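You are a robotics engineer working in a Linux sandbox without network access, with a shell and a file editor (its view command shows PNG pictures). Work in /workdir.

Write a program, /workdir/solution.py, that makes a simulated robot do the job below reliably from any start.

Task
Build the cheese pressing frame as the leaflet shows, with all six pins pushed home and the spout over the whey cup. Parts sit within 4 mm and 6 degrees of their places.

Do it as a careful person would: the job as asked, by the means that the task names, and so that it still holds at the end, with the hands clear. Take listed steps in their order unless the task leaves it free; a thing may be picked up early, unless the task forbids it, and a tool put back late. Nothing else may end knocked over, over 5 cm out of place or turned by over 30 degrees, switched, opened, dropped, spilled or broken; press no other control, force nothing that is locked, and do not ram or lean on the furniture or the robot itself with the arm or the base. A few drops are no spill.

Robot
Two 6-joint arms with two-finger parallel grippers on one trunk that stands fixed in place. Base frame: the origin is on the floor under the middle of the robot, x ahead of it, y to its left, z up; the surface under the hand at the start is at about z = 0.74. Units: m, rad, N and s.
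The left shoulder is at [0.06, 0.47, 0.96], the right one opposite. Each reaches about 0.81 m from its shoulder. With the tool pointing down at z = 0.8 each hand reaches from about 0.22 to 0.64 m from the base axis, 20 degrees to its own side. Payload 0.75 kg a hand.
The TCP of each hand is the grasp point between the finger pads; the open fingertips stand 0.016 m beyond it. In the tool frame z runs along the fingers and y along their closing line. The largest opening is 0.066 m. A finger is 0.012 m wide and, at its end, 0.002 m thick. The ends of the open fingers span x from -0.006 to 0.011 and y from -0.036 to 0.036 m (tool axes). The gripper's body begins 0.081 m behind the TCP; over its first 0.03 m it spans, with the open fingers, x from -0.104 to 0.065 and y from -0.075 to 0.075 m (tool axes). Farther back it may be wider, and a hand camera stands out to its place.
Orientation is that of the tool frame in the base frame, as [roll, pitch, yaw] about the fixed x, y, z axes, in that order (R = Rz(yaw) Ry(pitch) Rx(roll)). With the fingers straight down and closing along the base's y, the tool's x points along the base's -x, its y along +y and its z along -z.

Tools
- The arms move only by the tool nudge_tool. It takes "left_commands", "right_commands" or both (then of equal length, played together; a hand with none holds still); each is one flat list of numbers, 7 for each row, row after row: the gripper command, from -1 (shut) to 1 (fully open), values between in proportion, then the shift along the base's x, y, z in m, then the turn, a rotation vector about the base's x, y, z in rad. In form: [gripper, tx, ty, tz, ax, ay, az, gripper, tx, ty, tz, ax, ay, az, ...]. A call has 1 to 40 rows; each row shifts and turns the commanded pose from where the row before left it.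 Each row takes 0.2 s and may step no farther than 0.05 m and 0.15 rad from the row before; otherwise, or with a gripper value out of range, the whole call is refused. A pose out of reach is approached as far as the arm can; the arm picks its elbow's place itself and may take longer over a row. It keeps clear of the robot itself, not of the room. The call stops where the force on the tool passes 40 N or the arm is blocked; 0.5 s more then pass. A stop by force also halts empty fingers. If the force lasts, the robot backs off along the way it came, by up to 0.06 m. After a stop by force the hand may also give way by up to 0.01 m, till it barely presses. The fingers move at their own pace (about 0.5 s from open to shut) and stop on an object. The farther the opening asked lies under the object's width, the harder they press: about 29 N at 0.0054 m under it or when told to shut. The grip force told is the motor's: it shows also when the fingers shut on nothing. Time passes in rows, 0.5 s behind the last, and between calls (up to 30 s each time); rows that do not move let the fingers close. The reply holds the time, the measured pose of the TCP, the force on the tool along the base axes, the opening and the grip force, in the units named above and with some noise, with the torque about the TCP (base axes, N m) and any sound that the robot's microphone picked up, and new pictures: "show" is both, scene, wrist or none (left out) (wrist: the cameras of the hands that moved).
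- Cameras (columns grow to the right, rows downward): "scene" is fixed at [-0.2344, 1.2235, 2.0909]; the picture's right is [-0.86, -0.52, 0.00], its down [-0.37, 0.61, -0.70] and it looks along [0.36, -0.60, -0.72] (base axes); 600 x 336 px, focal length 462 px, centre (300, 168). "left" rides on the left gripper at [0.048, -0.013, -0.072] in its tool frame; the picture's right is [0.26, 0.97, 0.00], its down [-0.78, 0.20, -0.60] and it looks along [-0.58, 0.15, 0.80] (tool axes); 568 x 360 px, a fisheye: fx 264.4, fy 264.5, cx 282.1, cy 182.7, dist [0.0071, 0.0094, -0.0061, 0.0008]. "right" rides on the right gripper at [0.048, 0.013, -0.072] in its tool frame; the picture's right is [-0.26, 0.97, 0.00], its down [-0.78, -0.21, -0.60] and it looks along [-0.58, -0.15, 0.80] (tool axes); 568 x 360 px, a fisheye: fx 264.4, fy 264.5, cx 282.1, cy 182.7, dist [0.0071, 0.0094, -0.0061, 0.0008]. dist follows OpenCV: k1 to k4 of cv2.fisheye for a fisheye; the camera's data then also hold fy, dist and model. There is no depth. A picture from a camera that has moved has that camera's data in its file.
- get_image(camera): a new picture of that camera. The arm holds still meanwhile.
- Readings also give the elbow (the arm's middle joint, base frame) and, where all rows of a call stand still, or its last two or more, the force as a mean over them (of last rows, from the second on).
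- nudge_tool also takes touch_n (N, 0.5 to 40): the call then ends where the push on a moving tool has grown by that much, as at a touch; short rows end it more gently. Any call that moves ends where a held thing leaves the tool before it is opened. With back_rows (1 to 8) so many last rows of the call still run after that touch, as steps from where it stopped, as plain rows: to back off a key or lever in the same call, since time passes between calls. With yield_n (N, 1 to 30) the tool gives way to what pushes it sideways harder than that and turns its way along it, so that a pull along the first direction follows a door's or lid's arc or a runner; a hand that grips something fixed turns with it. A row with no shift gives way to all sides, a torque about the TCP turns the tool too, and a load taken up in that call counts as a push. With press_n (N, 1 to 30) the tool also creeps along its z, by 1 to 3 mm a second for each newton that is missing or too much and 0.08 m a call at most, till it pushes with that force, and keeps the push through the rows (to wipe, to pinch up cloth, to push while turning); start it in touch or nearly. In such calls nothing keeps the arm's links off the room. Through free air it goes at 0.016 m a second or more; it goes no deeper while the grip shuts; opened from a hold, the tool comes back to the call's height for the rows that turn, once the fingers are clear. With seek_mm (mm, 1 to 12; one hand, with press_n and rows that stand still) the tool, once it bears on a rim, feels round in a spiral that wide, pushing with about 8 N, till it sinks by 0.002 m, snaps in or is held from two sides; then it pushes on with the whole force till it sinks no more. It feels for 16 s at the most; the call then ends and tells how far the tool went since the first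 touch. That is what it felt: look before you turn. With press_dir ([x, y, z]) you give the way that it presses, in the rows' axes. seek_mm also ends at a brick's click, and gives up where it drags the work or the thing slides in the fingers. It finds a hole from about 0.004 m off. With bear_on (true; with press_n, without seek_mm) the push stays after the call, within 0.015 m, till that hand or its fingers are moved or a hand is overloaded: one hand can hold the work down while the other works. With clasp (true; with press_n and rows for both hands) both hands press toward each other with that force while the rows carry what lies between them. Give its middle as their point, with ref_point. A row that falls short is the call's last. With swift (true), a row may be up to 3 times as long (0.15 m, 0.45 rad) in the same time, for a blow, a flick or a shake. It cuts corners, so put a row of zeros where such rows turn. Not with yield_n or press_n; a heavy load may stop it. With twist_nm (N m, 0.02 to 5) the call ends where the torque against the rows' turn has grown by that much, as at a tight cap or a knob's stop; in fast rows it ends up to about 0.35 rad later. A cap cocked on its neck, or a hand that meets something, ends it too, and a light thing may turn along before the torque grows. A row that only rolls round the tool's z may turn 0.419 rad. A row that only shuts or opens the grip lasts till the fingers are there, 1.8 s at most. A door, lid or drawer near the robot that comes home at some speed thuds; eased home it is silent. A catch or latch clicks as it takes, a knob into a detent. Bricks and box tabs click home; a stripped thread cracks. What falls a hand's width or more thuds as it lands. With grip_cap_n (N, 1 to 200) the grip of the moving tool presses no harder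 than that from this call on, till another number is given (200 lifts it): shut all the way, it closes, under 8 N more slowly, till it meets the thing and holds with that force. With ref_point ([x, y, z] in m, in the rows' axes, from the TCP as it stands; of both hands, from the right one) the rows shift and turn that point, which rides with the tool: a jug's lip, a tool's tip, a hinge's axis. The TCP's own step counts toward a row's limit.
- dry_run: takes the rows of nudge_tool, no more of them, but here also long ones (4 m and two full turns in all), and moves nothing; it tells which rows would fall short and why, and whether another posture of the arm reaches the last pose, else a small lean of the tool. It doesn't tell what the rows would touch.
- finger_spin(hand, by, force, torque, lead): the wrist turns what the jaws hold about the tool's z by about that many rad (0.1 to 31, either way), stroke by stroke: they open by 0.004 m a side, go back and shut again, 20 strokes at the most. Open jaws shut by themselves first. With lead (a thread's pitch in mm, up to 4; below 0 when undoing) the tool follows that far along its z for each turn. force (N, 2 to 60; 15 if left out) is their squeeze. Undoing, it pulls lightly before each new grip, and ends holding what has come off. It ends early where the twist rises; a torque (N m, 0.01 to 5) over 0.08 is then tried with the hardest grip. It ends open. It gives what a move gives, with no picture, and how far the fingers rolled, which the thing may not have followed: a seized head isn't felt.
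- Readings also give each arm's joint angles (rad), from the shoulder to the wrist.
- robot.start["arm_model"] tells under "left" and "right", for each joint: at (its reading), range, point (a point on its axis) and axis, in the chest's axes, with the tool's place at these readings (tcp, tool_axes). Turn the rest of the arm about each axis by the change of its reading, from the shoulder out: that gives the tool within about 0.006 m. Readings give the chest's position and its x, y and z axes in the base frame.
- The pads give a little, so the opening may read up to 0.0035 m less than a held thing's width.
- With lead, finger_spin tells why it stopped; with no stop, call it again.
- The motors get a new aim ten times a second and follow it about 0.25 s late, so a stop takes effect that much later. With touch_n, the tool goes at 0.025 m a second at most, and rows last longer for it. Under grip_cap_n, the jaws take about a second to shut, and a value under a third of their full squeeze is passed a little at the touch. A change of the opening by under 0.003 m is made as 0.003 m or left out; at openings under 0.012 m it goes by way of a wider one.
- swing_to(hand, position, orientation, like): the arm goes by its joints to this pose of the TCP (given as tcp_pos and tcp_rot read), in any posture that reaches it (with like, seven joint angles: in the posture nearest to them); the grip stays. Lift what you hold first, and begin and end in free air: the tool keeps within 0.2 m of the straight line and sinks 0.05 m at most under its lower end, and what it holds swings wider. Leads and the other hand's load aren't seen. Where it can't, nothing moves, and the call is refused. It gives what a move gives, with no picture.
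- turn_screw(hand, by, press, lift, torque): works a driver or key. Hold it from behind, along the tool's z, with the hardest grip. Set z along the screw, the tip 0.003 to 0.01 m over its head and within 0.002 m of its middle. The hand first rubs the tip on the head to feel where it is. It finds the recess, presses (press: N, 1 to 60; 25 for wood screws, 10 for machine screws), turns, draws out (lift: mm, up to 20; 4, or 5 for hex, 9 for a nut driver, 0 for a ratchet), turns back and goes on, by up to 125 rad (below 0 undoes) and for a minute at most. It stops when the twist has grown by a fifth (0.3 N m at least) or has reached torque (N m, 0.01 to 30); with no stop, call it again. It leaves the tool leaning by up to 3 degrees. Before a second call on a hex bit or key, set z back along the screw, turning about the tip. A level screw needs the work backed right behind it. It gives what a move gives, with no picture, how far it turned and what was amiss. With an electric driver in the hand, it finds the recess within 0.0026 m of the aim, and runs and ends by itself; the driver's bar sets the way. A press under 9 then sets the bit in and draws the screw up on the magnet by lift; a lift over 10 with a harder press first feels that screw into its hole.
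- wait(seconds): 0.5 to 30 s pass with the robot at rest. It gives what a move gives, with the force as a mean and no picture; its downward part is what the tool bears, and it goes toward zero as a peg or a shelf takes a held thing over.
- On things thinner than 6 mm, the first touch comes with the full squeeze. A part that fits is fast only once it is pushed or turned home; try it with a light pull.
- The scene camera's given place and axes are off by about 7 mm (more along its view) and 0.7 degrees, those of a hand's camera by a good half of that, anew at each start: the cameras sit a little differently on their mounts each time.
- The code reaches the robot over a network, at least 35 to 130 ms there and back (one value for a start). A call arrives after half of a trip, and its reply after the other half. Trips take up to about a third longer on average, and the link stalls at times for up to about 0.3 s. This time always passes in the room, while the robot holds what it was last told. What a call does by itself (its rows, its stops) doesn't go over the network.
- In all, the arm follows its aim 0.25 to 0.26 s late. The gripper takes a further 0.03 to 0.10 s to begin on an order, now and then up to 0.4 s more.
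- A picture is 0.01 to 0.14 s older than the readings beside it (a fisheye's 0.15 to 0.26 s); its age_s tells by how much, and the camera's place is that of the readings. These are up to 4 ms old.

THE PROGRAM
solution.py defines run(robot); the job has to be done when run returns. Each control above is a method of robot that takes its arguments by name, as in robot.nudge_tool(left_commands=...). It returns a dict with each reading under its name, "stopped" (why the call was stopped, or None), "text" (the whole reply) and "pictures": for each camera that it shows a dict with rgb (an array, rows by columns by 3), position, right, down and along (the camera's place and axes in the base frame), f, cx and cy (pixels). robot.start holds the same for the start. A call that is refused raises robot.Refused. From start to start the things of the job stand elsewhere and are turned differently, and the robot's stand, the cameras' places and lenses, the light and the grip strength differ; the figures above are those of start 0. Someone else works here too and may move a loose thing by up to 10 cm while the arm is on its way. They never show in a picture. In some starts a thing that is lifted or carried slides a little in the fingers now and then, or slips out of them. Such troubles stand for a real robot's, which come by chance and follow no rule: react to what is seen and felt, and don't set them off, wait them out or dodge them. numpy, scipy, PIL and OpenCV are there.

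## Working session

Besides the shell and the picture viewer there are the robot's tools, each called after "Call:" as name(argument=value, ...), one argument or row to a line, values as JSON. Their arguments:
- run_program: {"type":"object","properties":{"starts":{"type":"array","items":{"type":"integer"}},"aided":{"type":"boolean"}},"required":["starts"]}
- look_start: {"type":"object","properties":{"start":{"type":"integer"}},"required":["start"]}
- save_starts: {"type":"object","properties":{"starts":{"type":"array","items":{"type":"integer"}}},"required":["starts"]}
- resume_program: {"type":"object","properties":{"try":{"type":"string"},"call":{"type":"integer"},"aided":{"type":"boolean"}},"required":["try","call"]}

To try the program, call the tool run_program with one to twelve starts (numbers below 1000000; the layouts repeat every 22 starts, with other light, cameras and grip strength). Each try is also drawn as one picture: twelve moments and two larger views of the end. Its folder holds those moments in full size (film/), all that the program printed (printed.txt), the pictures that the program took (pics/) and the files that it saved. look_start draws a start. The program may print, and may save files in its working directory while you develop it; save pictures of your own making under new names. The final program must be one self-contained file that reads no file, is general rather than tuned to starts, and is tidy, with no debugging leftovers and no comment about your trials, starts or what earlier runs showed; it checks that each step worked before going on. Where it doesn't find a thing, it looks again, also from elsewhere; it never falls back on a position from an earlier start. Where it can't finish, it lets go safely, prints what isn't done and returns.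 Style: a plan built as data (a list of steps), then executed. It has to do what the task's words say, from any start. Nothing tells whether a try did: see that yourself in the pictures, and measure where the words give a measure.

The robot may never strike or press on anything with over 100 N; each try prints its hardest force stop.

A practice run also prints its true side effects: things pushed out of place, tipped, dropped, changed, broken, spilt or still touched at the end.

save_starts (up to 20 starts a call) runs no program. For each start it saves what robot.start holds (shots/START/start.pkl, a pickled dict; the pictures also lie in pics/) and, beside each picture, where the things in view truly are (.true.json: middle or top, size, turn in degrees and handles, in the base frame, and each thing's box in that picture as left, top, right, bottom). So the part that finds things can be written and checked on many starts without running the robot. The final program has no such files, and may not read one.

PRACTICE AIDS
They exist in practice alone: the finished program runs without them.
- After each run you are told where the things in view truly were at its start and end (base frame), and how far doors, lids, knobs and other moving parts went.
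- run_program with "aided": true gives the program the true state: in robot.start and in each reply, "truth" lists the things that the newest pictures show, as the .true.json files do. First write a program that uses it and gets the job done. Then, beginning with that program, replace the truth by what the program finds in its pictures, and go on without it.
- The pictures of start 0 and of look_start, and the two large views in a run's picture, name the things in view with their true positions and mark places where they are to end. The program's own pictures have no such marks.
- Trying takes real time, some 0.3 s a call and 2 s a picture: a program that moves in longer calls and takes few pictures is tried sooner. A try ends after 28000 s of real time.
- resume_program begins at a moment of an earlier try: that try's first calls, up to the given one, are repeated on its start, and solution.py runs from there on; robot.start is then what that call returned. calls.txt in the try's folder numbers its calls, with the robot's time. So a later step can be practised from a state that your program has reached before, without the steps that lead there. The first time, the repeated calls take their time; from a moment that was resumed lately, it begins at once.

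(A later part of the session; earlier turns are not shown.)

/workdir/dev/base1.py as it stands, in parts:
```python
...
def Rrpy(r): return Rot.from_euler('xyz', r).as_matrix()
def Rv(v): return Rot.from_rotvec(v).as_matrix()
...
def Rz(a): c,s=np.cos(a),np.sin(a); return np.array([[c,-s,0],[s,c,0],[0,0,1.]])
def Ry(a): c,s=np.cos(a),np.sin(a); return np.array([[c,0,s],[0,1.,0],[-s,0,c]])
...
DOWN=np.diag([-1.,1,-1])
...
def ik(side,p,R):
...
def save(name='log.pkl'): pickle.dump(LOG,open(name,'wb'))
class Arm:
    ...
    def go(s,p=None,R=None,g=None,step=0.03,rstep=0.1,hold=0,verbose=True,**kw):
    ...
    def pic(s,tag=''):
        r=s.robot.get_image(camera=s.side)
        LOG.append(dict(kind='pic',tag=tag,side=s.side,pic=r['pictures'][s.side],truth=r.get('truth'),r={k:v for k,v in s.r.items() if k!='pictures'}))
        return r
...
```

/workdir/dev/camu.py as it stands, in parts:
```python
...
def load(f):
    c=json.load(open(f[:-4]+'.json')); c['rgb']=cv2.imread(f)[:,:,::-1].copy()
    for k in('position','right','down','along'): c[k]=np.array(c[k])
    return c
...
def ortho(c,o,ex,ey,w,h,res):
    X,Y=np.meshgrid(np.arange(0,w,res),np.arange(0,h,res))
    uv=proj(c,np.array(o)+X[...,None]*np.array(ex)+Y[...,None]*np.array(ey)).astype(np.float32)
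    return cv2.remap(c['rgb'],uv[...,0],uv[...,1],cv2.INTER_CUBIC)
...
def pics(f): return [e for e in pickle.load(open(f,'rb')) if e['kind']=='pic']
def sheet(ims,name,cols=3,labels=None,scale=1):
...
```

View /workdir/v/a.png

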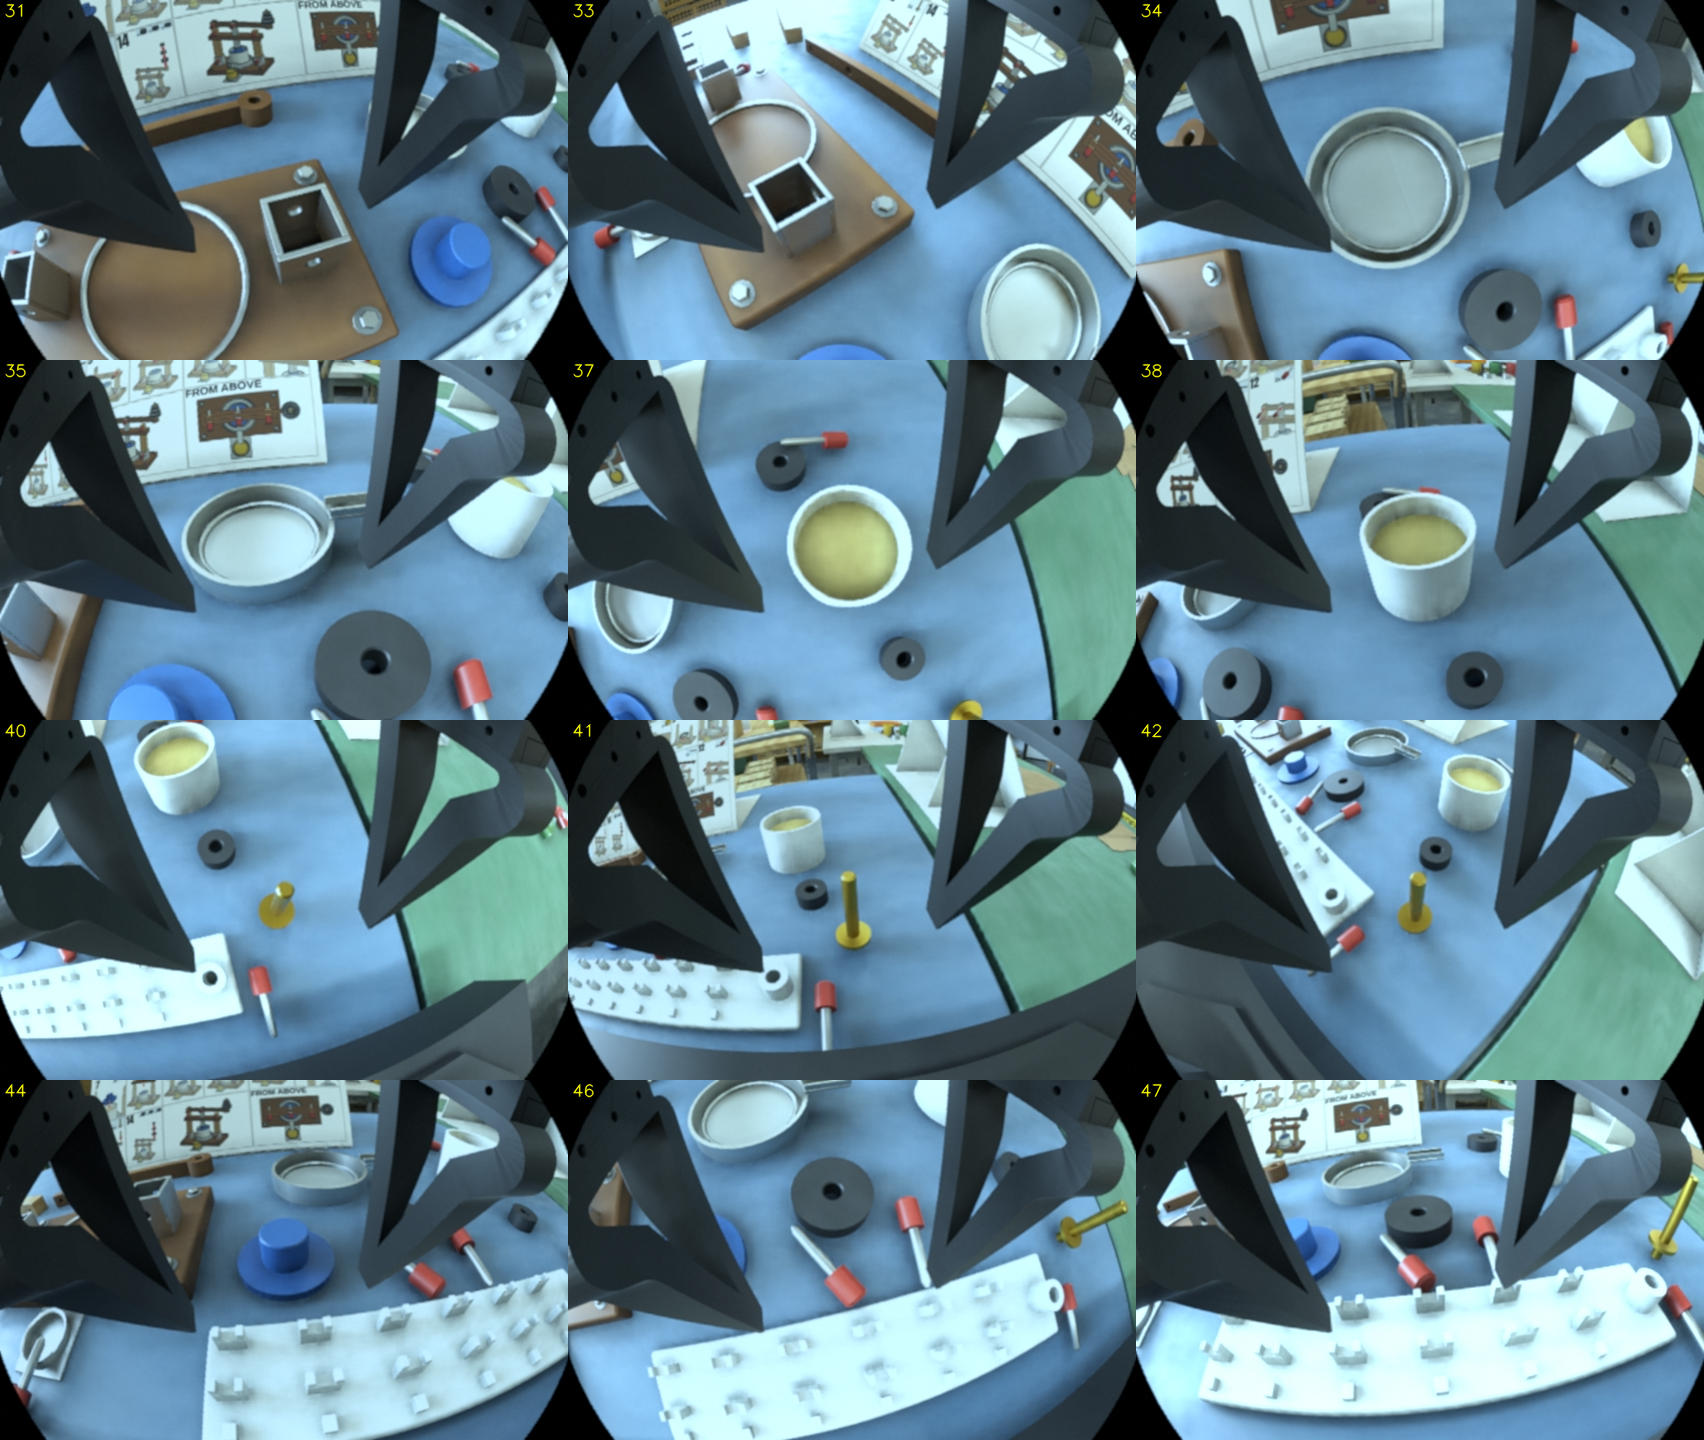

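```bash
cd /workdir; python3 -c "
import sys;sys.path.insert(0,'dev')
from base1 import *
L=pickle.load(open('runs/005_start17/log.pkl','rb'))
prev={}
for e in L:
    if e['kind']!='move':continue
    s=e['side'];r=e['r'];q=np.delete(r[s+'_joint angles'],2)
    sol=ik(s,e['p'],e['R'])
    if not sol: continue
    qc=min(sol,key=lambda a:np.abs(a-q).sum())
    qm=min(ik(s,np.array(r[s+'_tcp_pos']),Rrpy(r[s+'_tcp_rot'])),key=lambda a:np.abs(a-q).sum())
    if s in prev: print(s[0],' '.join(f'{x:5.2f}' for x in qm),'|',' '.join(f'{1000*x:4.0f}'+('+' if d>0.01 else '-' if d<-0.01 else ' ') for x,d in zip(qm-qc,qm-prev[s])),'|',' '.join(f'{1000*x:2.0f}' for x in q-qm))
    prev[s]=qm
"
```

```text
l  0.90  0.77  0.93  0.07  1.70  0.21 |   -5-  -17+   17-   19+   -1+    6- | -1  3 -5  1  2 -2
l  0.86  0.65  1.19 -0.06  1.49 -0.52 |   -8-   30-  -28+   27-   35-  -10- |  0  1 -3 -1  1 -1
l  0.70  0.64  1.23  0.02  1.33 -1.39 |   -7-   23-  -41+   16+   67-   -7- |  0 -0 -2 -0 -0 -1
l  0.55  0.36  1.87  0.43  0.82 -1.30 |   -7-   18-  -22+    5+   46-   -0+ |  1  2 -3 -3  2  1
l  0.55  0.31  1.85  0.41  0.89 -1.27 |   -8    23-  -14-   16-   47+  -14+ |  2  2 -2 -2  1  1
l  0.97  0.21  2.08 -0.09  0.51  0.25 |  -13+   -8-   -0+   52-    7-  -61+ | -1  2 -2  2  3 -3
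l  0.97  0.16  2.07 -0.08  0.59  0.24 |  -13     2-   14-   43    -5+  -51- | -1  3 -2 -0  2 -1
l  1.30  0.54  1.60 -0.54  0.94  1.60 |    0+  -21+   26-  -13-  -11+    6+ | -1  1 -2  2  0 -1
l  1.30  0.50  1.56 -0.51  1.03  1.55 |   -0     8-   22-  -15+  -10+   10- | -0  2 -4  1  1 -1
l  1.15  1.01  0.55 -0.19  1.62  1.74 |    5-   -5+    1-  -22+    0+   -4+ |  1 -0 -0  2 -1 -1
l  1.15  1.00  0.54 -0.19  1.63  1.74 |    5    -9     7   -21    -3+    0  |  1  5 -7  1  3 -2
l  0.98  0.73  1.19 -0.00  1.23  0.99 |   -2-   14-    4+   -4+    0-    4- | -1  2 -4  1  2 -2
l  0.98  0.70  1.16 -0.00  1.31  0.98 |   -2    15-   16-   -5    -8+    3  | -1  1 -3  2  2 -1
l  0.83  0.56  1.55 -0.00  1.05  0.83 |   -6-    9-    4+   -1     1-   -1- | -0  1 -1  1 -0 -2
l  1.00  0.45  1.83 -0.44  0.72  1.30 |   -6+    4-    6+    5-   -6-  -15+ | -0  1 -5  3  4 -3
l  0.72  0.85  0.98  0.16  1.71  0.37 |   -4-  -18+   21-    6+  -13+    7- | -0  3 -3  2  1 -0
l  0.72  0.51  1.63  0.03  1.04 -0.52 |   -9    19-  -16+   29-   32-  -24- |  0 -0 -1 -1  1 -0
l  0.72  0.44  1.60  0.03  1.14 -0.52 |   -8    22-   -4-   28    20+  -23  | -0  2 -2  0  0 -1
l  0.24  0.92  0.91  0.12  1.73  0.24 |   -5-  -19+   26-   12+  -10+   -2+ | -1  2 -3  1  1  0
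l  0.35  0.44  1.85 -0.07  0.71  0.40 |   -5+    7-    0+   24-   11-  -24+ |  0  1 -2  2  2 -3
l  0.26  0.61  1.44 -0.10  1.24 -0.74 |   -3-    2+  -15-   26-   30+  -11- |  0  1 -0 -1  0  0
l  0.23  0.61  1.53  0.11  1.43  0.19 |   -1-   10     4+   12+   -3+   -7+ | -1  2 -3 -0  1 -1
l  0.35  0.20  2.24 -0.08  0.55  0.41 |   -6+   -5-   -0+   36-   12-  -37+ |  0 -1 -0 -0 -0 -1
l  0.24  0.35  1.90 -0.12  1.04 -0.74 |   -6-   -5+   -9-   31-   32+  -22- |  1  0 -0 -1 -0 -0
l  0.24  0.28  1.85 -0.11  1.17 -0.76 |   -6    21-   -9-   28    27+  -16- |  1  1 -2  0  1 -0
l  0.30  0.37  1.92  0.15  1.26  0.23 |   -8+  -21+   -5+    9+   12+   -6+ |  1  1 -2 -0  1 -1
l  0.53  0.01  2.52 -0.17  0.45  0.67 |   -8+  -21-    2+   36-   11-  -40+ | -0  1 -3  2  3 -2
l  0.35  0.14  2.24 -0.11  0.92 -0.62 |   -4-  -12+   -7-   35+   31+  -20- |  1  2 -4 -0  3 -0
l  0.15  0.14  2.32  0.09  1.11  0.10 |    1-  -13    -3+   16+   13+   -8+ |  0  3 -2  0  3  0
l  0.30 -0.27  2.80 -0.02  0.52  0.32 |  -67+   21-  -84+  148-  132- -196+ |  0  1 -2  2  2 -2
l  0.19 -0.08  2.54 -0.22  0.88 -0.69 |   38-   37+  -65-  -23-  107+   58- |  1  2 -1  0  2  1
l  0.19 -0.22  2.47 -0.19  1.09 -0.74 |   40    67-  -60-  -33+   84+   59- | -1  2 -2  0  1 -0
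l  0.82  0.90  0.96 -0.06  1.21  0.83 |  -28+   59+ -127-   82+  112+  -69+ | -0  1 -1 -1  0 -0
l  0.73  1.22  0.32 -0.02  1.78 -0.04 |   10-   96+ -149-   34+   71+  289- |  1  6 -12  0  7 -2
l  0.63 -0.18  1.94 -0.01  1.37  0.62 |   11-   13-  -42+  -14    24-    6+ |  0  2 -3  0  2 -1
l  0.22 -0.35  2.10 -0.01  1.38  0.22 |   15-    5-  -36+  -10    18    15- |  2  2 -3 -0  2  1
r  0.83  0.95  0.65  0.02  1.56 -1.25 |   -6+   11+  -10-   18+   21+    2- |  0  2 -3 -1 -1 -2
r  0.74  0.53  1.61  0.37  0.83 -1.06 |   -5-   25-    0+   20+    9-  -22+ |  1  1 -2 -2  0  0
r  0.74  0.48  1.59  0.35  0.89 -1.03 |   -5    25-   14-   24-    3+  -21+ |  1  1  0 -2 -1  1
r  1.11  0.43  1.73 -0.18  0.65  0.45 |   -1+  -12-   17+    1-  -16-   -1+ |  1  1 -2 -2  2  1
r  1.11  0.41  1.70 -0.17  0.72  0.43 |   -1    16-   24-   -4+  -15+    4- |  1  1 -2 -0  1 -0
r  1.35  0.89  0.97 -0.46  1.23  1.48 |    2+   -2+   18-  -10-   -2+   -1+ | -1  4 -5  1  2  0
r  1.35  0.88  0.92 -0.46  1.31  1.45 |    2    31-   19-  -15    -5+    7- | -1  1 -2  1  2 -1
r  0.95  0.81  1.07 -0.01  1.27  0.96 |   -1-   -2-   15+  -14+   -7-    9- |  1  2 -2  2  2 -2
r  1.11  0.71  1.38 -0.39  0.95  1.32 |    3+   26-   -1+   -7-    7-    7+ | -1  3 -3  0  1 -2
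r  0.87  0.70  1.28  0.01  1.17 -0.36 |   -4-  -12-   29-   14+  -16+  -11- | -1  3 -3  0  2 -1
r  0.87  0.67  1.22  0.01  1.28 -0.36 |   -5    18-   30-   15   -16+  -13  |  1  0 -1 -1 -1  2
r  0.55  0.84  1.08  0.21  1.60  0.51 |    3-  -12+   26-   -9+  -19+   -0+ | -1  3 -3  0  2 -2
r  0.73  0.43  1.88 -0.14  0.70  0.66 |   -0+   17-    2+    0-   -2-    1+ |  0  1 -2 -2  1  0
r  0.61  0.56  1.53 -0.06  1.21 -0.41 |   -3-   -6+   10-   17+    1+  -10- |  1  2 -3 -2  1 -1
r  0.61  0.52  1.48 -0.06  1.33 -0.42 |   -3    22-   10-   14    -1+   -9  | -1  2 -3 -1  2 -1
r  0.24  0.53  1.51  0.10  1.51  0.21 |   -1-  -13     5+    0+  -14+   -5+ |  0  1 -3  0  1 -0
r  0.31  0.09  2.24 -0.03  0.64  0.17 |   -4+    3-    6+    8-   -3-   -9- | -1  1 -1 -1  3  1
r  0.25  0.27  1.88 -0.12  1.12 -0.74 |   -6-   -7+    9-   22-    5+  -17- | -1  1 -2 -2  0 -0
r  0.25  0.27  1.87 -0.12  1.15 -0.74 |   -7    10    10    19     1+  -15  | -1  1 -3 -0  1  0
r  0.18  0.03  2.22  0.08  1.33  0.14 |    5-   -4-   -3+    3+    3+    1+ | -0  2 -1 -1 -0  0
r  0.28 -0.61  2.80 -0.02  0.78  0.12 |   -4+  -28-   -8+   10-   33-  -10- |  0  1 -1  1  1  0
r  0.13 -0.29  2.49 -0.13  1.06 -0.84 |  -16-  -14+    0-   24-   16+  -27- |  0  2 -2  0  0 -1
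r  0.13 -0.29  2.49 -0.13  1.06 -0.84 |  -16   -13    -0    24    16   -27  |  1  1 -1 -2 -0 -1
r  0.79  0.64  1.45  0.30  1.38  0.68 |    2+  -18+   30-   -8+  -13+    1+ |  1  3 -4  1  4 -1
r  1.08  0.37  1.98 -0.22  0.71  1.06 |    1+   10-    5+  -12-    2-    6+ | -1  2 -1  3  2 -1
r  0.90  0.44  1.75 -0.01  1.13 -0.14 |   -3-   -8+   13-   14+   -2+   -5- |  1  1 -3 -0 -0 -1
r  0.66  0.45  1.83  0.27  1.22  0.52 |    4-   -4+    7+   -6+   -6+    7+ | -0  4 -4 -0  3  0
r  0.98  0.16  2.35 -0.26  0.54  1.03 |    2+    1-   -2+  -10-   10-   13+ |  1  2 -1  1 -0 -2
r  0.76  0.23  2.13 -0.04  0.96 -0.26 |   -9-  -15+   16-   17+   -0+  -20- | -0  2 -3  0  2 -1
r  0.62 -0.18  1.99 -0.00  1.35  0.61 |    3-    9-    4-   -1+   -0+   -4+ |  1  1 -2 -1  1 -2
```

```bash
cd /workdir; cat dev/base1.py > solution.py; cat >> solution.py <<'EOF'
def run(robot):
    L=Arm(robot,'left'); R=Arm(robot,'right')
    R.go([0.3,-0.42,1.0],DOWN,verbose=False)
    P=np.array([0.38,0.16,0.88]); R0=Ry(-30*D)@DOWN
    L.go(P,R0,hold=2,verbose=False)
    for i in range(4): L.go(verbose=False)
    for ax in range(3):
        e=np.eye(3)[ax]
        for d in [1]*8+[-1]*16+[1]*8: L.go(L.p+e*d*0.002,verbose=False)
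    for ax in range(3):
        e=np.eye(3)[ax]
        for d in [1]*4+[-1]*8+[1]*4: L.go(R=Rv(e*d*0.01)@L.R,verbose=False)
    for i in range(3):
        L.go([0.35,0.4,0.95],Rz(-1)@DOWN,hold=2,verbose=False);L.go(verbose=False)
        L.go(P,R0,hold=2,verbose=False);L.go(verbose=False)
    for i in range(3):
        L.go([0.35,0.4,0.95],Rz(-1)@DOWN,verbose=False,step=0.05,rstep=0.15)
        L.go(P,R0,verbose=False,step=0.05,rstep=0.15)
    L.go(verbose=False)
    save()
EOF
```

```text
(no output)
```

Call:
run_program(
  starts=[0,1],
)

```text
start 0: the program ran to its end; ended at 161 s after 169 calls; force stops 0; side effects: none; picture: runs/006_start0/film.png
truly, at the start (base frame, m): tall post middle [0.635, 0.468, 0.753], turned 73.0 degrees; short post middle [0.543, 0.527, 0.753], turned 86.0 degrees; spouted dish middle [0.581, -0.124, 0.754], turned -11.0 degrees; baby cheese mould middle [0.631, -0.345, 0.77], turned -77.0 degrees; blue follower middle [0.457, -0.01, 0.755], turned -85.0 degrees; guide bar middle [0.437, 0.454, 0.749], turned -80.0 degrees; forked plunger middle [0.335, 0.548, 0.75], turned -122.0 degrees; press lever middle [0.61, 0.177, 0.751], turned -105.0 degrees; weight peg middle [0.397, -0.353, 0.78], turned 82.0 degrees; knobbed pin middle [0.287, 0.0, 0.755], turned -89.0 degrees; knobbed pin middle [0.329, 0.238, 0.748], turned 38.0 degrees; knobbed pin middle [0.399, -0.244, 0.748], turned -2.0 degrees; knobbed pin middle [0.447, -0.211, 0.748], turned -70.0 degrees; knobbed pin middle [0.429, -0.284, 0.748], turned -7.0 degrees; knobbed pin middle [0.481, -0.338, 0.748], turned 39.0 degrees; large iron weight middle [0.443, -0.126, 0.748], turned 128.0 degrees
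truly, at the end (base frame, m): tall post middle [0.635, 0.468, 0.753], turned 73.0 degrees; short post middle [0.543, 0.527, 0.753], turned 86.0 degrees; spouted dish middle [0.581, -0.124, 0.754], turned -11.0 degrees; baby cheese mould middle [0.631, -0.345, 0.77], turned -77.0 degrees; blue follower middle [0.457, -0.01, 0.755], turned -85.0 degrees; guide bar middle [0.437, 0.454, 0.749], turned -80.0 degrees; forked plunger middle [0.335, 0.548, 0.75], turned -122.0 degrees; press lever middle [0.61, 0.177, 0.751], turned -105.0 degrees; weight peg middle [0.397, -0.353, 0.78], turned 82.0 degrees; knobbed pin middle [0.287, 0.0, 0.755], turned -89.0 degrees; knobbed pin middle [0.329, 0.238, 0.748], turned 38.0 degrees; knobbed pin middle [0.399, -0.244, 0.748], turned -2.0 degrees; knobbed pin middle [0.447, -0.211, 0.748], turned -70.0 degrees; knobbed pin middle [0.429, -0.284, 0.748], turned -7.0 degrees; knobbed pin middle [0.481, -0.338, 0.748], turned 39.0 degrees; large iron weight middle [0.443, -0.126, 0.748], turned 128.0 degrees

start 1: the program ran to its end; ended at 158 s after 169 calls; force stops 0; side effects: none; picture: runs/006_start1/film.png
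truly, at the start (base frame, m): tall post middle [0.704, 0.388, 0.753], turned 70.0 degrees; short post middle [0.56, 0.424, 0.753], turned 92.0 degrees; spouted dish middle [0.646, -0.185, 0.754], turned 2.0 degrees; baby cheese mould middle [0.778, -0.271, 0.77], turned 171.0 degrees; blue follower middle [0.429, 0.159, 0.755], turned -9.0 degrees; guide bar middle [0.5, 0.421, 0.749], turned -95.0 degrees; forked plunger middle [0.438, 0.38, 0.75], turned -98.0 degrees; press lever middle [0.627, 0.161, 0.751], turned 146.0 degrees; weight peg middle [0.349, -0.424, 0.78], turned -137.0 degrees; knobbed pin middle [0.558, -0.145, 0.748], turned 11.0 degrees; knobbed pin middle [0.353, -0.29, 0.748], turned -180.0 degrees; knobbed pin middle [0.355, -0.009, 0.748], turned -62.0 degrees; knobbed pin middle [0.557, -0.426, 0.748], turned -148.0 degrees; knobbed pin middle [0.502, -0.287, 0.748], turned 169.0 degrees; knobbed pin middle [0.615, -0.423, 0.748], turned -164.0 degrees; large iron weight middle [0.531, -0.234, 0.748], turned -76.0 degrees
truly, at the end (base frame, m): tall post middle [0.704, 0.388, 0.753], turned 70.0 degrees; short post middle [0.56, 0.424, 0.753], turned 92.0 degrees; spouted dish middle [0.646, -0.185, 0.754], turned 2.0 degrees; baby cheese mould middle [0.778, -0.271, 0.77], turned 171.0 degrees; blue follower middle [0.429, 0.159, 0.755], turned -9.0 degrees; guide bar middle [0.5, 0.421, 0.749], turned -95.0 degrees; forked plunger middle [0.438, 0.38, 0.75], turned -98.0 degrees; press lever middle [0.627, 0.161, 0.751], turned 146.0 degrees; weight peg middle [0.349, -0.424, 0.78], turned -137.0 degrees; knobbed pin middle [0.353, -0.29, 0.748], turned -180.0 degrees; knobbed pin middle [0.355, -0.009, 0.748], turned -62.0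 degrees; knobbed pin middle [0.557, -0.426, 0.748], turned -148.0 degrees; knobbed pin middle [0.502, -0.287, 0.748], turned 169.0 degrees; knobbed pin middle [0.615, -0.423, 0.748], turned -164.0 degrees; large iron weight middle [0.531, -0.234, 0.748], turned -76.0 degrees; middling iron weight middle [0.453, -0.482, 0.748], turned 130.0 degrees
```

```bash
cd /workdir; ls runs; cat > dev/ana1.py <<'EOF'
import sys;sys.path.insert(0,'dev')
from base1 import *
L=pickle.load(open(sys.argv[1],'rb'))
pq=None
for i,e in enumerate(L):
    if e['kind']!='move' or e['side']!='left':continue
    s=e['side'];r=e['r'];q=np.delete(r[s+'_joint angles'],2)
    qc=min(ik(s,e['p'],e['R']),key=lambda a:np.abs(a-q).sum())
    p=np.array(r[s+'_tcp_pos']);R=Rrpy(r[s+'_tcp_rot'])
    qm=min(ik(s,p,R),key=lambda a:np.abs(a-q).sum())
    if pq is None: pq=qm;p0=e['p']
    f=lambda v,n=4:' '.join(f'{1000*x:{n}.0f}' for x in v)
    if i<6 or i>148 or i%2==0: print(i,f(e['p']-p0),'|',' '.join(f'{1000*x:5.1f}' for x in p-e['p']),'|',f(qm-pq),'|',f(qm-qc,3))
EOF
python3 dev/ana1.py runs/006*/log.pkl
```

```text
002_start1
003_start0
004_start17
005_start17
006_start0
006_start1
1    0    0    0 |   0.7   1.5   5.1 |    0    0    0    0    0    0 |  -5 -17   8   2  -7 -10
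2    0    0    0 |   0.6   1.5   4.9 |    0    0    0   -1   -0    1 |  -5 -17   9   1  -8  -9
3    0    0    0 |   0.5   1.6   4.8 |    0    0    1   -1   -1    1 |  -5 -17   9   1  -8  -8
4    0    0    0 |   0.5   1.7   4.6 |    1    1    0   -2    1    2 |  -4 -16   9  -0  -6  -7
5    0    0    0 |   0.6   1.5   4.4 |    1    2   -0   -2    0    2 |  -4 -15   8  -0  -7  -8
6    2    0    0 |  -1.5   1.7   3.2 |    0    4    0   -1   -1    2 |  -1 -16  14  -1  -7  -2
8    6    0    0 |  -3.5   3.4   1.2 |   -6   10   -1   -1   -2   -7 |   2 -17  22  -5  -7   1
10   10    0    0 |  -3.2   3.6   1.4 |  -15   16  -11    3   -3  -20 |   1 -17  22  -5  -7  -1
12   14    0    0 |  -3.5   4.0   1.3 |  -24   21  -19    8   -5  -32 |  -0 -18  24  -3  -8  -1
14   14    0    0 |  -1.7   2.6   1.4 |  -26   26  -27    9   -6  -36 |  -2 -13  16  -2  -9  -5
16   10    0    0 |   0.5   1.6   0.9 |  -21   26  -26    9   -5  -28 |  -5  -7   7   1  -9  -9
18    6    0    0 |  -0.5   1.6  -2.1 |  -11   26  -14    5   -5  -16 |  -4  -1   9   1 -10  -8
20    2    0    0 |   0.6   1.0  -3.5 |   -4   26  -10    3   -3   -7 |  -5   6   3   3 -10 -12
22   -2    0    0 |  -0.4   1.8  -4.8 |    5   19    6   -3   -6    9 |  -5   5   9   1 -14  -7
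24   -6    0    0 |  -0.1   1.3  -4.0 |   14   13   13   -6   -2   19 |  -4   5   7   1 -12  -8
26  -10    0    0 |   0.1   1.4  -4.6 |   23    9   21  -11    0   32 |  -4   7   6  -1 -11  -6
28  -14    0    0 |   0.3   1.2  -3.4 |   31    0   31  -14    1   42 |  -4   4   6  -1 -12  -8
30  -14    0    0 |  -2.1   1.4  -3.2 |   36   -4   36  -12    3   45 |  -0  -0  11   1 -10  -5
32  -10    0    0 |  -3.7   3.8  -2.6 |   28   -6   38  -15    1   38 |   1  -8  22  -5 -10  -0
34   -6    0    0 |  -3.7   3.5  -0.2 |   21   -5   28  -13    2   29 |   2 -14  22  -7  -7   2
36   -2    0    0 |  -2.9   2.4   2.5 |   11   -3   14   -6    3   13 |   2 -17  17  -3  -5  -3
38    0    2    0 |  -2.1   1.5   2.5 |    3   -2   13   -6   -3    9 |   1 -15  14  -3  -7   0
40    0    6    0 |  -1.8   0.5   0.2 |   -2   -1   19   -4   -6    4 |   2  -5   7   2  -2  -4
42    0   10    0 |  -1.9   0.9  -2.7 |   -9   -2   31   -6  -13    4 |   1   2   6   2  -2  -3
44    0   14    0 |  -1.3   1.5  -3.6 |  -18   -9   46   -9  -23   -2 |  -1   3   7   2  -6  -7
46    0   14    0 |  -1.9   2.9  -3.5 |  -19  -13   52  -10  -25   -1 |  -2  -1  13   1  -8  -6
48    0   10    0 |  -2.1   4.4  -1.8 |  -15  -14   46  -10  -22   -0 |  -4  -9  21  -2 -12  -7
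50    0    6    0 |  -0.9   3.6   2.3 |   -9  -13   31   -9  -15   -0 |  -5 -17  19  -4 -12  -8
52    0    2    0 |  -1.5   3.8   2.8 |   -2   -7   19   -6   -7    1 |  -4 -20  21  -3 -11  -8
54    0   -2    0 |  -1.3   4.1   2.7 |    4    2    6   -4   -1    2 |  -5 -20  22  -4 -12  -8
56    0   -6    0 |  -1.1   3.8   2.3 |    9   12   -8   -2    4    4 |  -5 -19  21  -4 -14  -7
58    0  -10    0 |  -1.6   4.2   2.4 |   16   19  -20    1   12    6 |  -4 -20  23  -5 -13  -6
60    0  -14    0 |  -1.2   4.5   2.5 |   21   28  -34    4   18    6 |  -5 -20  23  -5 -13  -7
62    0  -14    0 |  -1.7   1.6   1.6 |   26   35  -42    3   21   12 |   0 -13  15  -5 -10  -1
64    0  -10    0 |  -1.7   1.0  -0.4 |   20   34  -33    6   18    8 |   0  -6  10   0  -7  -4
66    0   -6    0 |  -1.7   1.4  -3.8 |   14   34  -22    4   13    9 |   0   4   7   2  -4  -2
68    0   -2    0 |  -1.3   1.2  -4.0 |    8   27  -10    1    6    8 |  -0   5   6   2  -4  -3
70    0    0    2 |  -1.5   1.3  -4.4 |    4   17   -1    1    2   -1 |  -1   4   9  -1 -10  -5
72    0    0    6 |  -2.2   1.9  -6.1 |    5   10    1    5    6   -7 |  -0   5  15  -5 -15   0
74    0    0   10 |  -3.0   3.7  -7.4 |    4    2    1   14   17  -18 |  -1   4  20  -5 -14  -1
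76    0    0   14 |  -3.0   3.5  -7.8 |    4   -4   -5   25   29  -31 |  -1   6  18  -2 -12  -3
78    0    0   14 |  -3.0   3.4  -5.8 |    4   -8   -6   29   31  -37 |  -1   1  17   2 -10  -9
80    0    0   10 |  -1.9   2.0  -0.8 |    5   -9   -6   17   25  -23 |  -0  -6  13  -1  -6  -6
82    0    0    6 |  -0.7   0.6   3.5 |    4   -8   -6   12   15  -15 |  -1 -14   8   1  -7  -8
84    0    0    2 |  -0.7   0.2   5.8 |    5   -5   -3    6    7   -6 |  -1 -19   7   3  -5 -10
86    0    0   -2 |  -0.6   0.8   4.6 |    4    5    3   -6   -4    9 |  -1 -17   9  -0  -6  -7
88    0    0   -6 |  -0.6   0.6   4.7 |    5   13    6  -15  -11   18 |  -1 -16   8  -0  -4  -8
90    0    0  -10 |  -0.3  -0.2   5.7 |    5   20    8  -24  -22   32 |  -0 -17   7  -1  -5  -7
92    0    0  -14 |  -0.7   0.6   5.1 |    4   27   15  -32  -33   43 |  -1 -18  10   0  -7  -8
94    0    0  -14 |  -0.7   0.9   3.4 |    5   31   18  -40  -35   52 |  -0 -15  13  -8 -10   2
96    0    0  -10 |  -1.6   1.6  -1.3 |    4   31   17  -30  -32   40 |  -1  -6  16  -6 -15   1
98    0    0   -6 |  -2.6   3.4  -5.8 |    4   31   16  -20  -21   26 |  -1   2  19  -6 -14  -0
100    0    0   -2 |  -3.3   4.5  -7.5 |    4   25   16  -13  -11   17 |  -1   4  22  -7 -14   1
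102    0    0    0 |  -2.7   4.8  -6.7 |    4   23    6   -4    6    3 |  -4   2  21  -1 -13  -4
104    0    0    0 |  -3.3   3.8  -3.4 |   11   23   -5   -2   30   -5 |  -2  -6  21   2 -12  -5
106    0    0    0 |  -1.5   2.9  -1.2 |   11   24  -14   -5   38   -8 |  -2  -5  12  -1  -4  -9
108    0    0    0 |  -1.5   1.1  -2.3 |   10   22   -7   -9   16    7 |   2   1   7  -6  -2   0
110    0    0    0 |  -1.4   1.4  -4.2 |    4   22   -1    1   -1    7 |   1   8   2   2   4  -6
112    0    0    0 |  -1.5   1.5  -4.8 |   -1   15   14   -4  -27   13 |   2   9   5  -5   1  -5
114    0    0    0 |  -0.9   1.7  -3.3 |   -4    7   22   -9  -42   22 |  -1   1  13 -10 -14   3
116    0    0    0 |  -1.6   4.1  -1.4 |   -0    6   14   -5  -10   14 |  -3  -7  16  -5  -6   1
118    0    0    0 |  -2.5   3.8  -1.3 |    0    7   10    7   -4   -7 |  -1 -11  24 -10 -14   2
120    0    0    0 |  -2.7   2.2   0.9 |   -5    6   -6   52    9  -54 |   1 -14  18  -1 -10  -8
122    0    0    0 |  -2.5   2.2   1.1 |   -6    7  -10   56   12  -57 |  -0 -13  15   2  -6 -10
124    0    0    0 |  -0.2   2.7   1.6 |   -5    7   -4   24    5  -25 |  -6 -11  10   7  -6 -16
126    0    0    0 |  -0.5   2.5   1.5 |    3    6    5  -10    0   11 |  -5 -10   8  10  -3 -18
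128    0    0    0 |  -0.4   2.1   1.3 |   13    7   15  -56   -4   64 |  -3  -8   7   2  -2  -4
130    0    0    0 |   0.2   2.2   1.7 |   14    7   16  -64   -5   64 |  -3  -9   9  -6  -4  -3
132    0    0    0 |  -3.1   2.6  -1.0 |   11    7   17  -28   -6   29 |   2 -10  20  -7 -10  -0
134    0    0    0 |  -1.7   3.5  -0.7 |    4    7   12  -13   -4   20 |  -3 -12  24 -11 -18   1
136    0    0    0 |  -1.9   3.3   1.8 |    8    7    1   -7   17   34 |  -2 -17  20  -4 -10  -5
138    0    0    0 |  -1.6   3.2   2.4 |    9    8   -2  -11   23   43 |  -0 -16  17  -8  -5   4
140    0    0    0 |  -1.3   1.2   2.0 |    8    9   -2   -6   11   19 |   1 -10  10  -4  -3  -0
142    0    0    0 |  -0.9   1.5  -0.1 |    2    9    5   -1   -8   -5 |  -2  -6  10  -0  -8  -5
144    0    0    0 |  -1.7   0.9  -1.2 |    2    9   10   -1  -16  -15 |   2  -2   8  -2  -3   5
146    0    0    0 |  -0.3   1.8  -1.1 |   -1    8   11   -6  -20  -20 |  -2  -3   9  -7  -7   0
148    0    0    0 |  -1.0   2.8  -0.8 |    1    8   10   -8   -9   -3 |  -2  -7  15  -7  -9  -3
149    0    0    0 |  -1.6   3.9  -1.1 |    1    8    9   -1   -2   -3 |  -4  -9  17   0  -9 -12
150  -30  240   70 |  -3.5  -0.4  -1.5 | -723 -377  145  686  483 -2184 | -11  10  -5  24  24 -17
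151  -30  240   70 |  -3.3  -0.4  -1.3 | -723 -376  144  686  484 -2184 | -11  10  -6  24  25 -17
152    0    0    0 |  -1.9   2.4   2.2 |    2   -1   12   -3   -9    2 |  -3 -18  20  -2 -16  -8
153    0    0    0 |  -1.8   2.3   2.3 |    3   -0   11   -5   -8    6 |  -2 -18  20  -3 -15  -4
154  -30  240   70 |  -3.1   0.0  -1.5 | -726 -375  144  689  484 -2186 | -14  11  -6  27  25 -19
155  -30  240   70 |  -3.0  -0.1  -1.3 | -725 -375  143  689  485 -2186 | -14  12  -7  27  26 -19
156    0    0    0 |  -2.6   2.6   2.0 |    6    0   12   -7   -3    8 |   0 -17  20  -5 -10  -2
157    0    0    0 |  -2.5   2.5   2.0 |    6    0   11   -7   -3    8 |   0 -17  20  -5 -10  -2
158  -30  240   70 |  -3.7  -0.1  -0.9 | -722 -377  144  685  487 -2188 | -11   9  -6  23  28 -21
159  -30  240   70 |  -3.6  -0.1  -0.7 | -722 -377  143  685  488 -2188 | -11   9  -7  23  28 -21
160    0    0    0 |  -2.5   2.8   2.2 |    3   -2   14   -0   -8    3 |  -3 -20  22   1 -15  -7
161    0    0    0 |  -2.4   2.7   2.2 |    2   -2   13   -0   -8    2 |  -3 -19  21   1 -15  -7
162  -30  240   70 |  -3.6  -0.4  -1.3 | -724 -375  143  689  487 -2187 | -13  11  -7  27  28 -20
163    0    0    0 |  -4.2   2.7   2.3 |    7   -5   17   -2   -6   11 |   2 -22  25  -0 -13   1
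164  -30  240   70 |  -3.5   0.2  -2.0 | -725 -379  149  687  478 -2184 | -14   8  -1  25  19 -17
165    0    0    0 |  -3.5   3.6   2.1 |    4   -5   17   -2   -7    8 |  -1 -22  26  -1 -14  -2
166  -30  240   70 |  -2.6   0.5  -2.6 | -728 -374  147  689  478 -2190 | -16  12  -3  27  18 -23
167    0    0    0 |  -2.8   2.8   2.2 |    4   -1   10    3   -1    0 |  -1 -18  19   4  -9 -10
168    0    0    0 |  -1.8   2.7   1.9 |    4    2    8   -3   -1    3 |  -2 -15  16  -1  -8  -7
```

```bash
cd /workdir
python3 -c "
import sys;sys.path.insert(0,'dev')
from camu import *
P=pics('runs/005_start17/log.pkl')
def top(i,z,cx,cy,w,h,res=0.0004):
    im=ortho(P[i]['pic'],[cx+h/2,cy+w/2,z],[0,-1,0],[-1,0,0],w,h,res).copy()
    for k in np.arange(0,w,0.02): cv2.line(im,(int(k/res),0),(int(k/res),8),(255,0,0),1)
    for k in np.arange(0,h,0.02): cv2.line(im,(0,int(k/res)),(8,int(k/res)),(255,0,0),1)
    return im
sheet([top(0,0.76,0.39,0.04,0.34,0.24),top(2,0.76,0.39,0.04,0.34,0.24),top(15,0.766,0.5,0.35,0.34,0.24),top(21,0.758,0.34,0.37,0.34,0.24)],'v/a.png',2)
"
```

```text
(no output)
```

View /workdir/v/a.png

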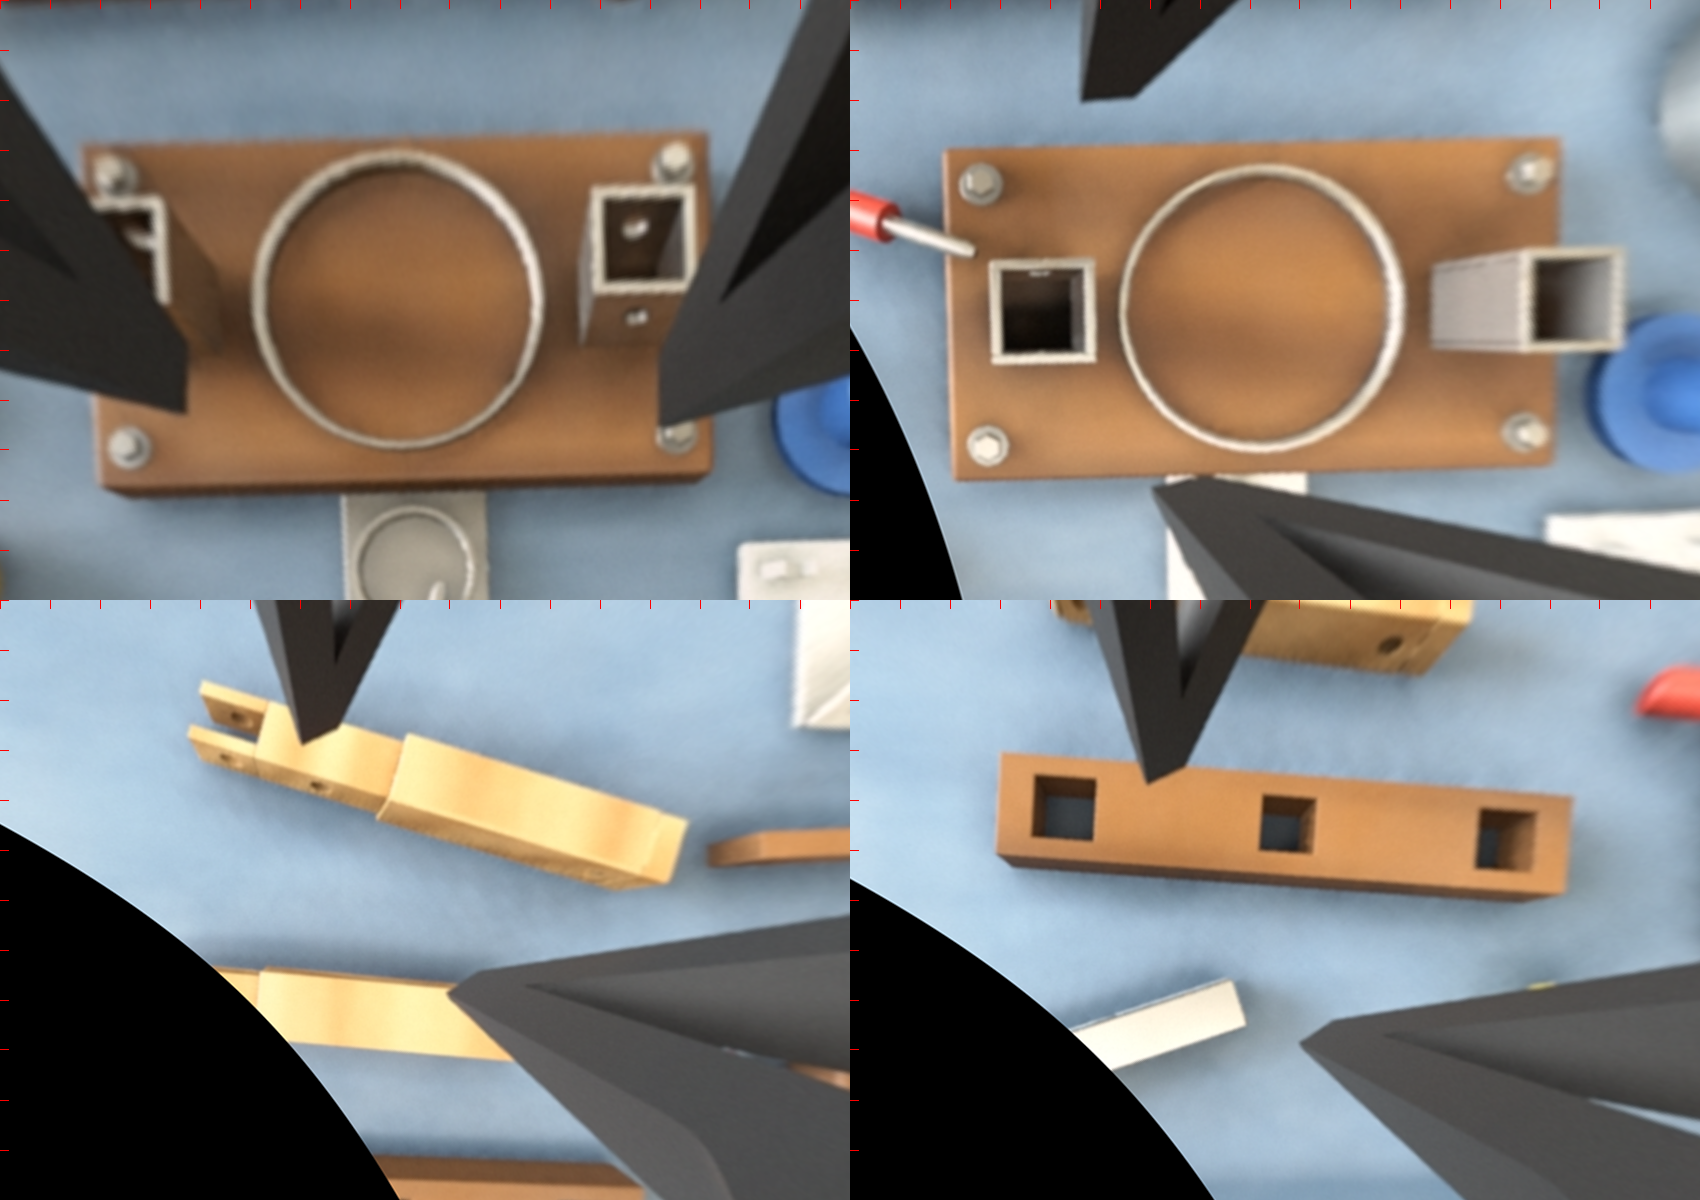

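```bash
cd /workdir; cat dev/base1.py > solution.py; cat >> solution.py <<'EOF'
def run(robot):
    L=Arm(robot,'left'); R=Arm(robot,'right')
    L.go([0.45,0.72,0.90],Ry(15*D)@DOWN,verbose=False)
    for g in (1,0.5,0,-0.5,-1):
        L.go(g=g,hold=4,verbose=False); L.pic('fing'); print(L.r['left_finger_gap'])
    R.go([0.45,-0.42,0.92],Ry(15*D)@DOWN,verbose=False)
    for g in (1,0,-1):
        R.go(g=g,hold=4,verbose=False); R.pic('fing'); print(R.r['right_finger_gap'])
    R.go(g=1,verbose=False)
    for yaw,g in ((0,1),(0,-1),(-90,1),(-90,-1),(-170,0)):
        L.go([0.38,0.12,0.88],Rz(yaw*D)@DOWN,g=g,hold=3,verbose=False)
        R.go([0.38,-0.08,0.93],Rz(80*D)@Ry(-50*D)@DOWN,hold=2,verbose=False)
        R.pic('grip')
    save()
EOF
```

```text
(no output)
```

Call:
run_program(
  starts=[3],
)

```text
start 3: the program ran to its end; ended at 51 s after 34 calls; force stops 0; side effects: none; picture: runs/007_start3/film.png
truly, at the start (base frame, m): tall post middle [0.697, 0.375, 0.753], turned 92.0 degrees; short post middle [0.607, 0.325, 0.753], turned 127.0 degrees; spouted dish middle [0.608, -0.133, 0.754], turned -6.0 degrees; baby cheese mould middle [0.676, -0.318, 0.77], turned -26.0 degrees; blue follower middle [0.452, -0.061, 0.755], turned -95.0 degrees; guide bar middle [0.468, 0.353, 0.749], turned -98.0 degrees; forked plunger middle [0.387, 0.437, 0.75], turned -72.0 degrees; press lever middle [0.612, 0.094, 0.751], turned 69.0 degrees; weight peg middle [0.412, -0.397, 0.78], turned -149.0 degrees; knobbed pin middle [0.325, -0.098, 0.756], turned -128.0 degrees; knobbed pin middle [0.368, -0.009, 0.748], turned -111.0 degrees; knobbed pin middle [0.352, -0.238, 0.756], turned -83.0 degrees; knobbed pin middle [0.369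, 0.068, 0.751], turned -122.0 degrees; knobbed pin middle [0.287, -0.237, 0.748], turned -173.0 degrees; knobbed pin middle [0.524, -0.306, 0.748], turned -90.0 degrees; large iron weight middle [0.462, -0.18, 0.748], turned -89.0 degrees
truly, at the end (base frame, m): tall post middle [0.697, 0.375, 0.753], turned 92.0 degrees; short post middle [0.607, 0.325, 0.753], turned 127.0 degrees; spouted dish middle [0.608, -0.133, 0.754], turned -6.0 degrees; baby cheese mould middle [0.676, -0.318, 0.77], turned -26.0 degrees; blue follower middle [0.452, -0.061, 0.755], turned -95.0 degrees; guide bar middle [0.468, 0.353, 0.749], turned -98.0 degrees; forked plunger middle [0.387, 0.437, 0.75], turned -72.0 degrees; press lever middle [0.612, 0.094, 0.751], turned 69.0 degrees; weight peg middle [0.412, -0.397, 0.78], turned -149.0 degrees; knobbed pin middle [0.368, -0.009, 0.748], turned -111.0 degrees; knobbed pin middle [0.369, 0.068, 0.751], turned -122.0 degrees; small iron weight middle [0.475, -0.383, 0.748], turned 10.0 degrees; whey cup middle [0.329, 0.163, 0.756], turned 174.0 degrees; pin rest middle [0.355, -0.185, 0.753], turned -90.0 degrees; leaflet middle [0.811, 0.015, 0.873], turned -89.0 degrees
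0.0659
0.0499
0.033
0.016
0.0
0.0659
0.033
0.0
```

```bash
cd /workdir; python3 -c "
import sys;sys.path.insert(0,'dev')
from camu import *
P=pics('runs/007_start3/log.pkl')
I=[0,1,2,3,4,6,8,9,10,11,12,7]
sheet([P[i]['pic']['rgb'][::-1,::-1] for i in I],'v/a.png',3,I)
"
```

```text
(no output)
```

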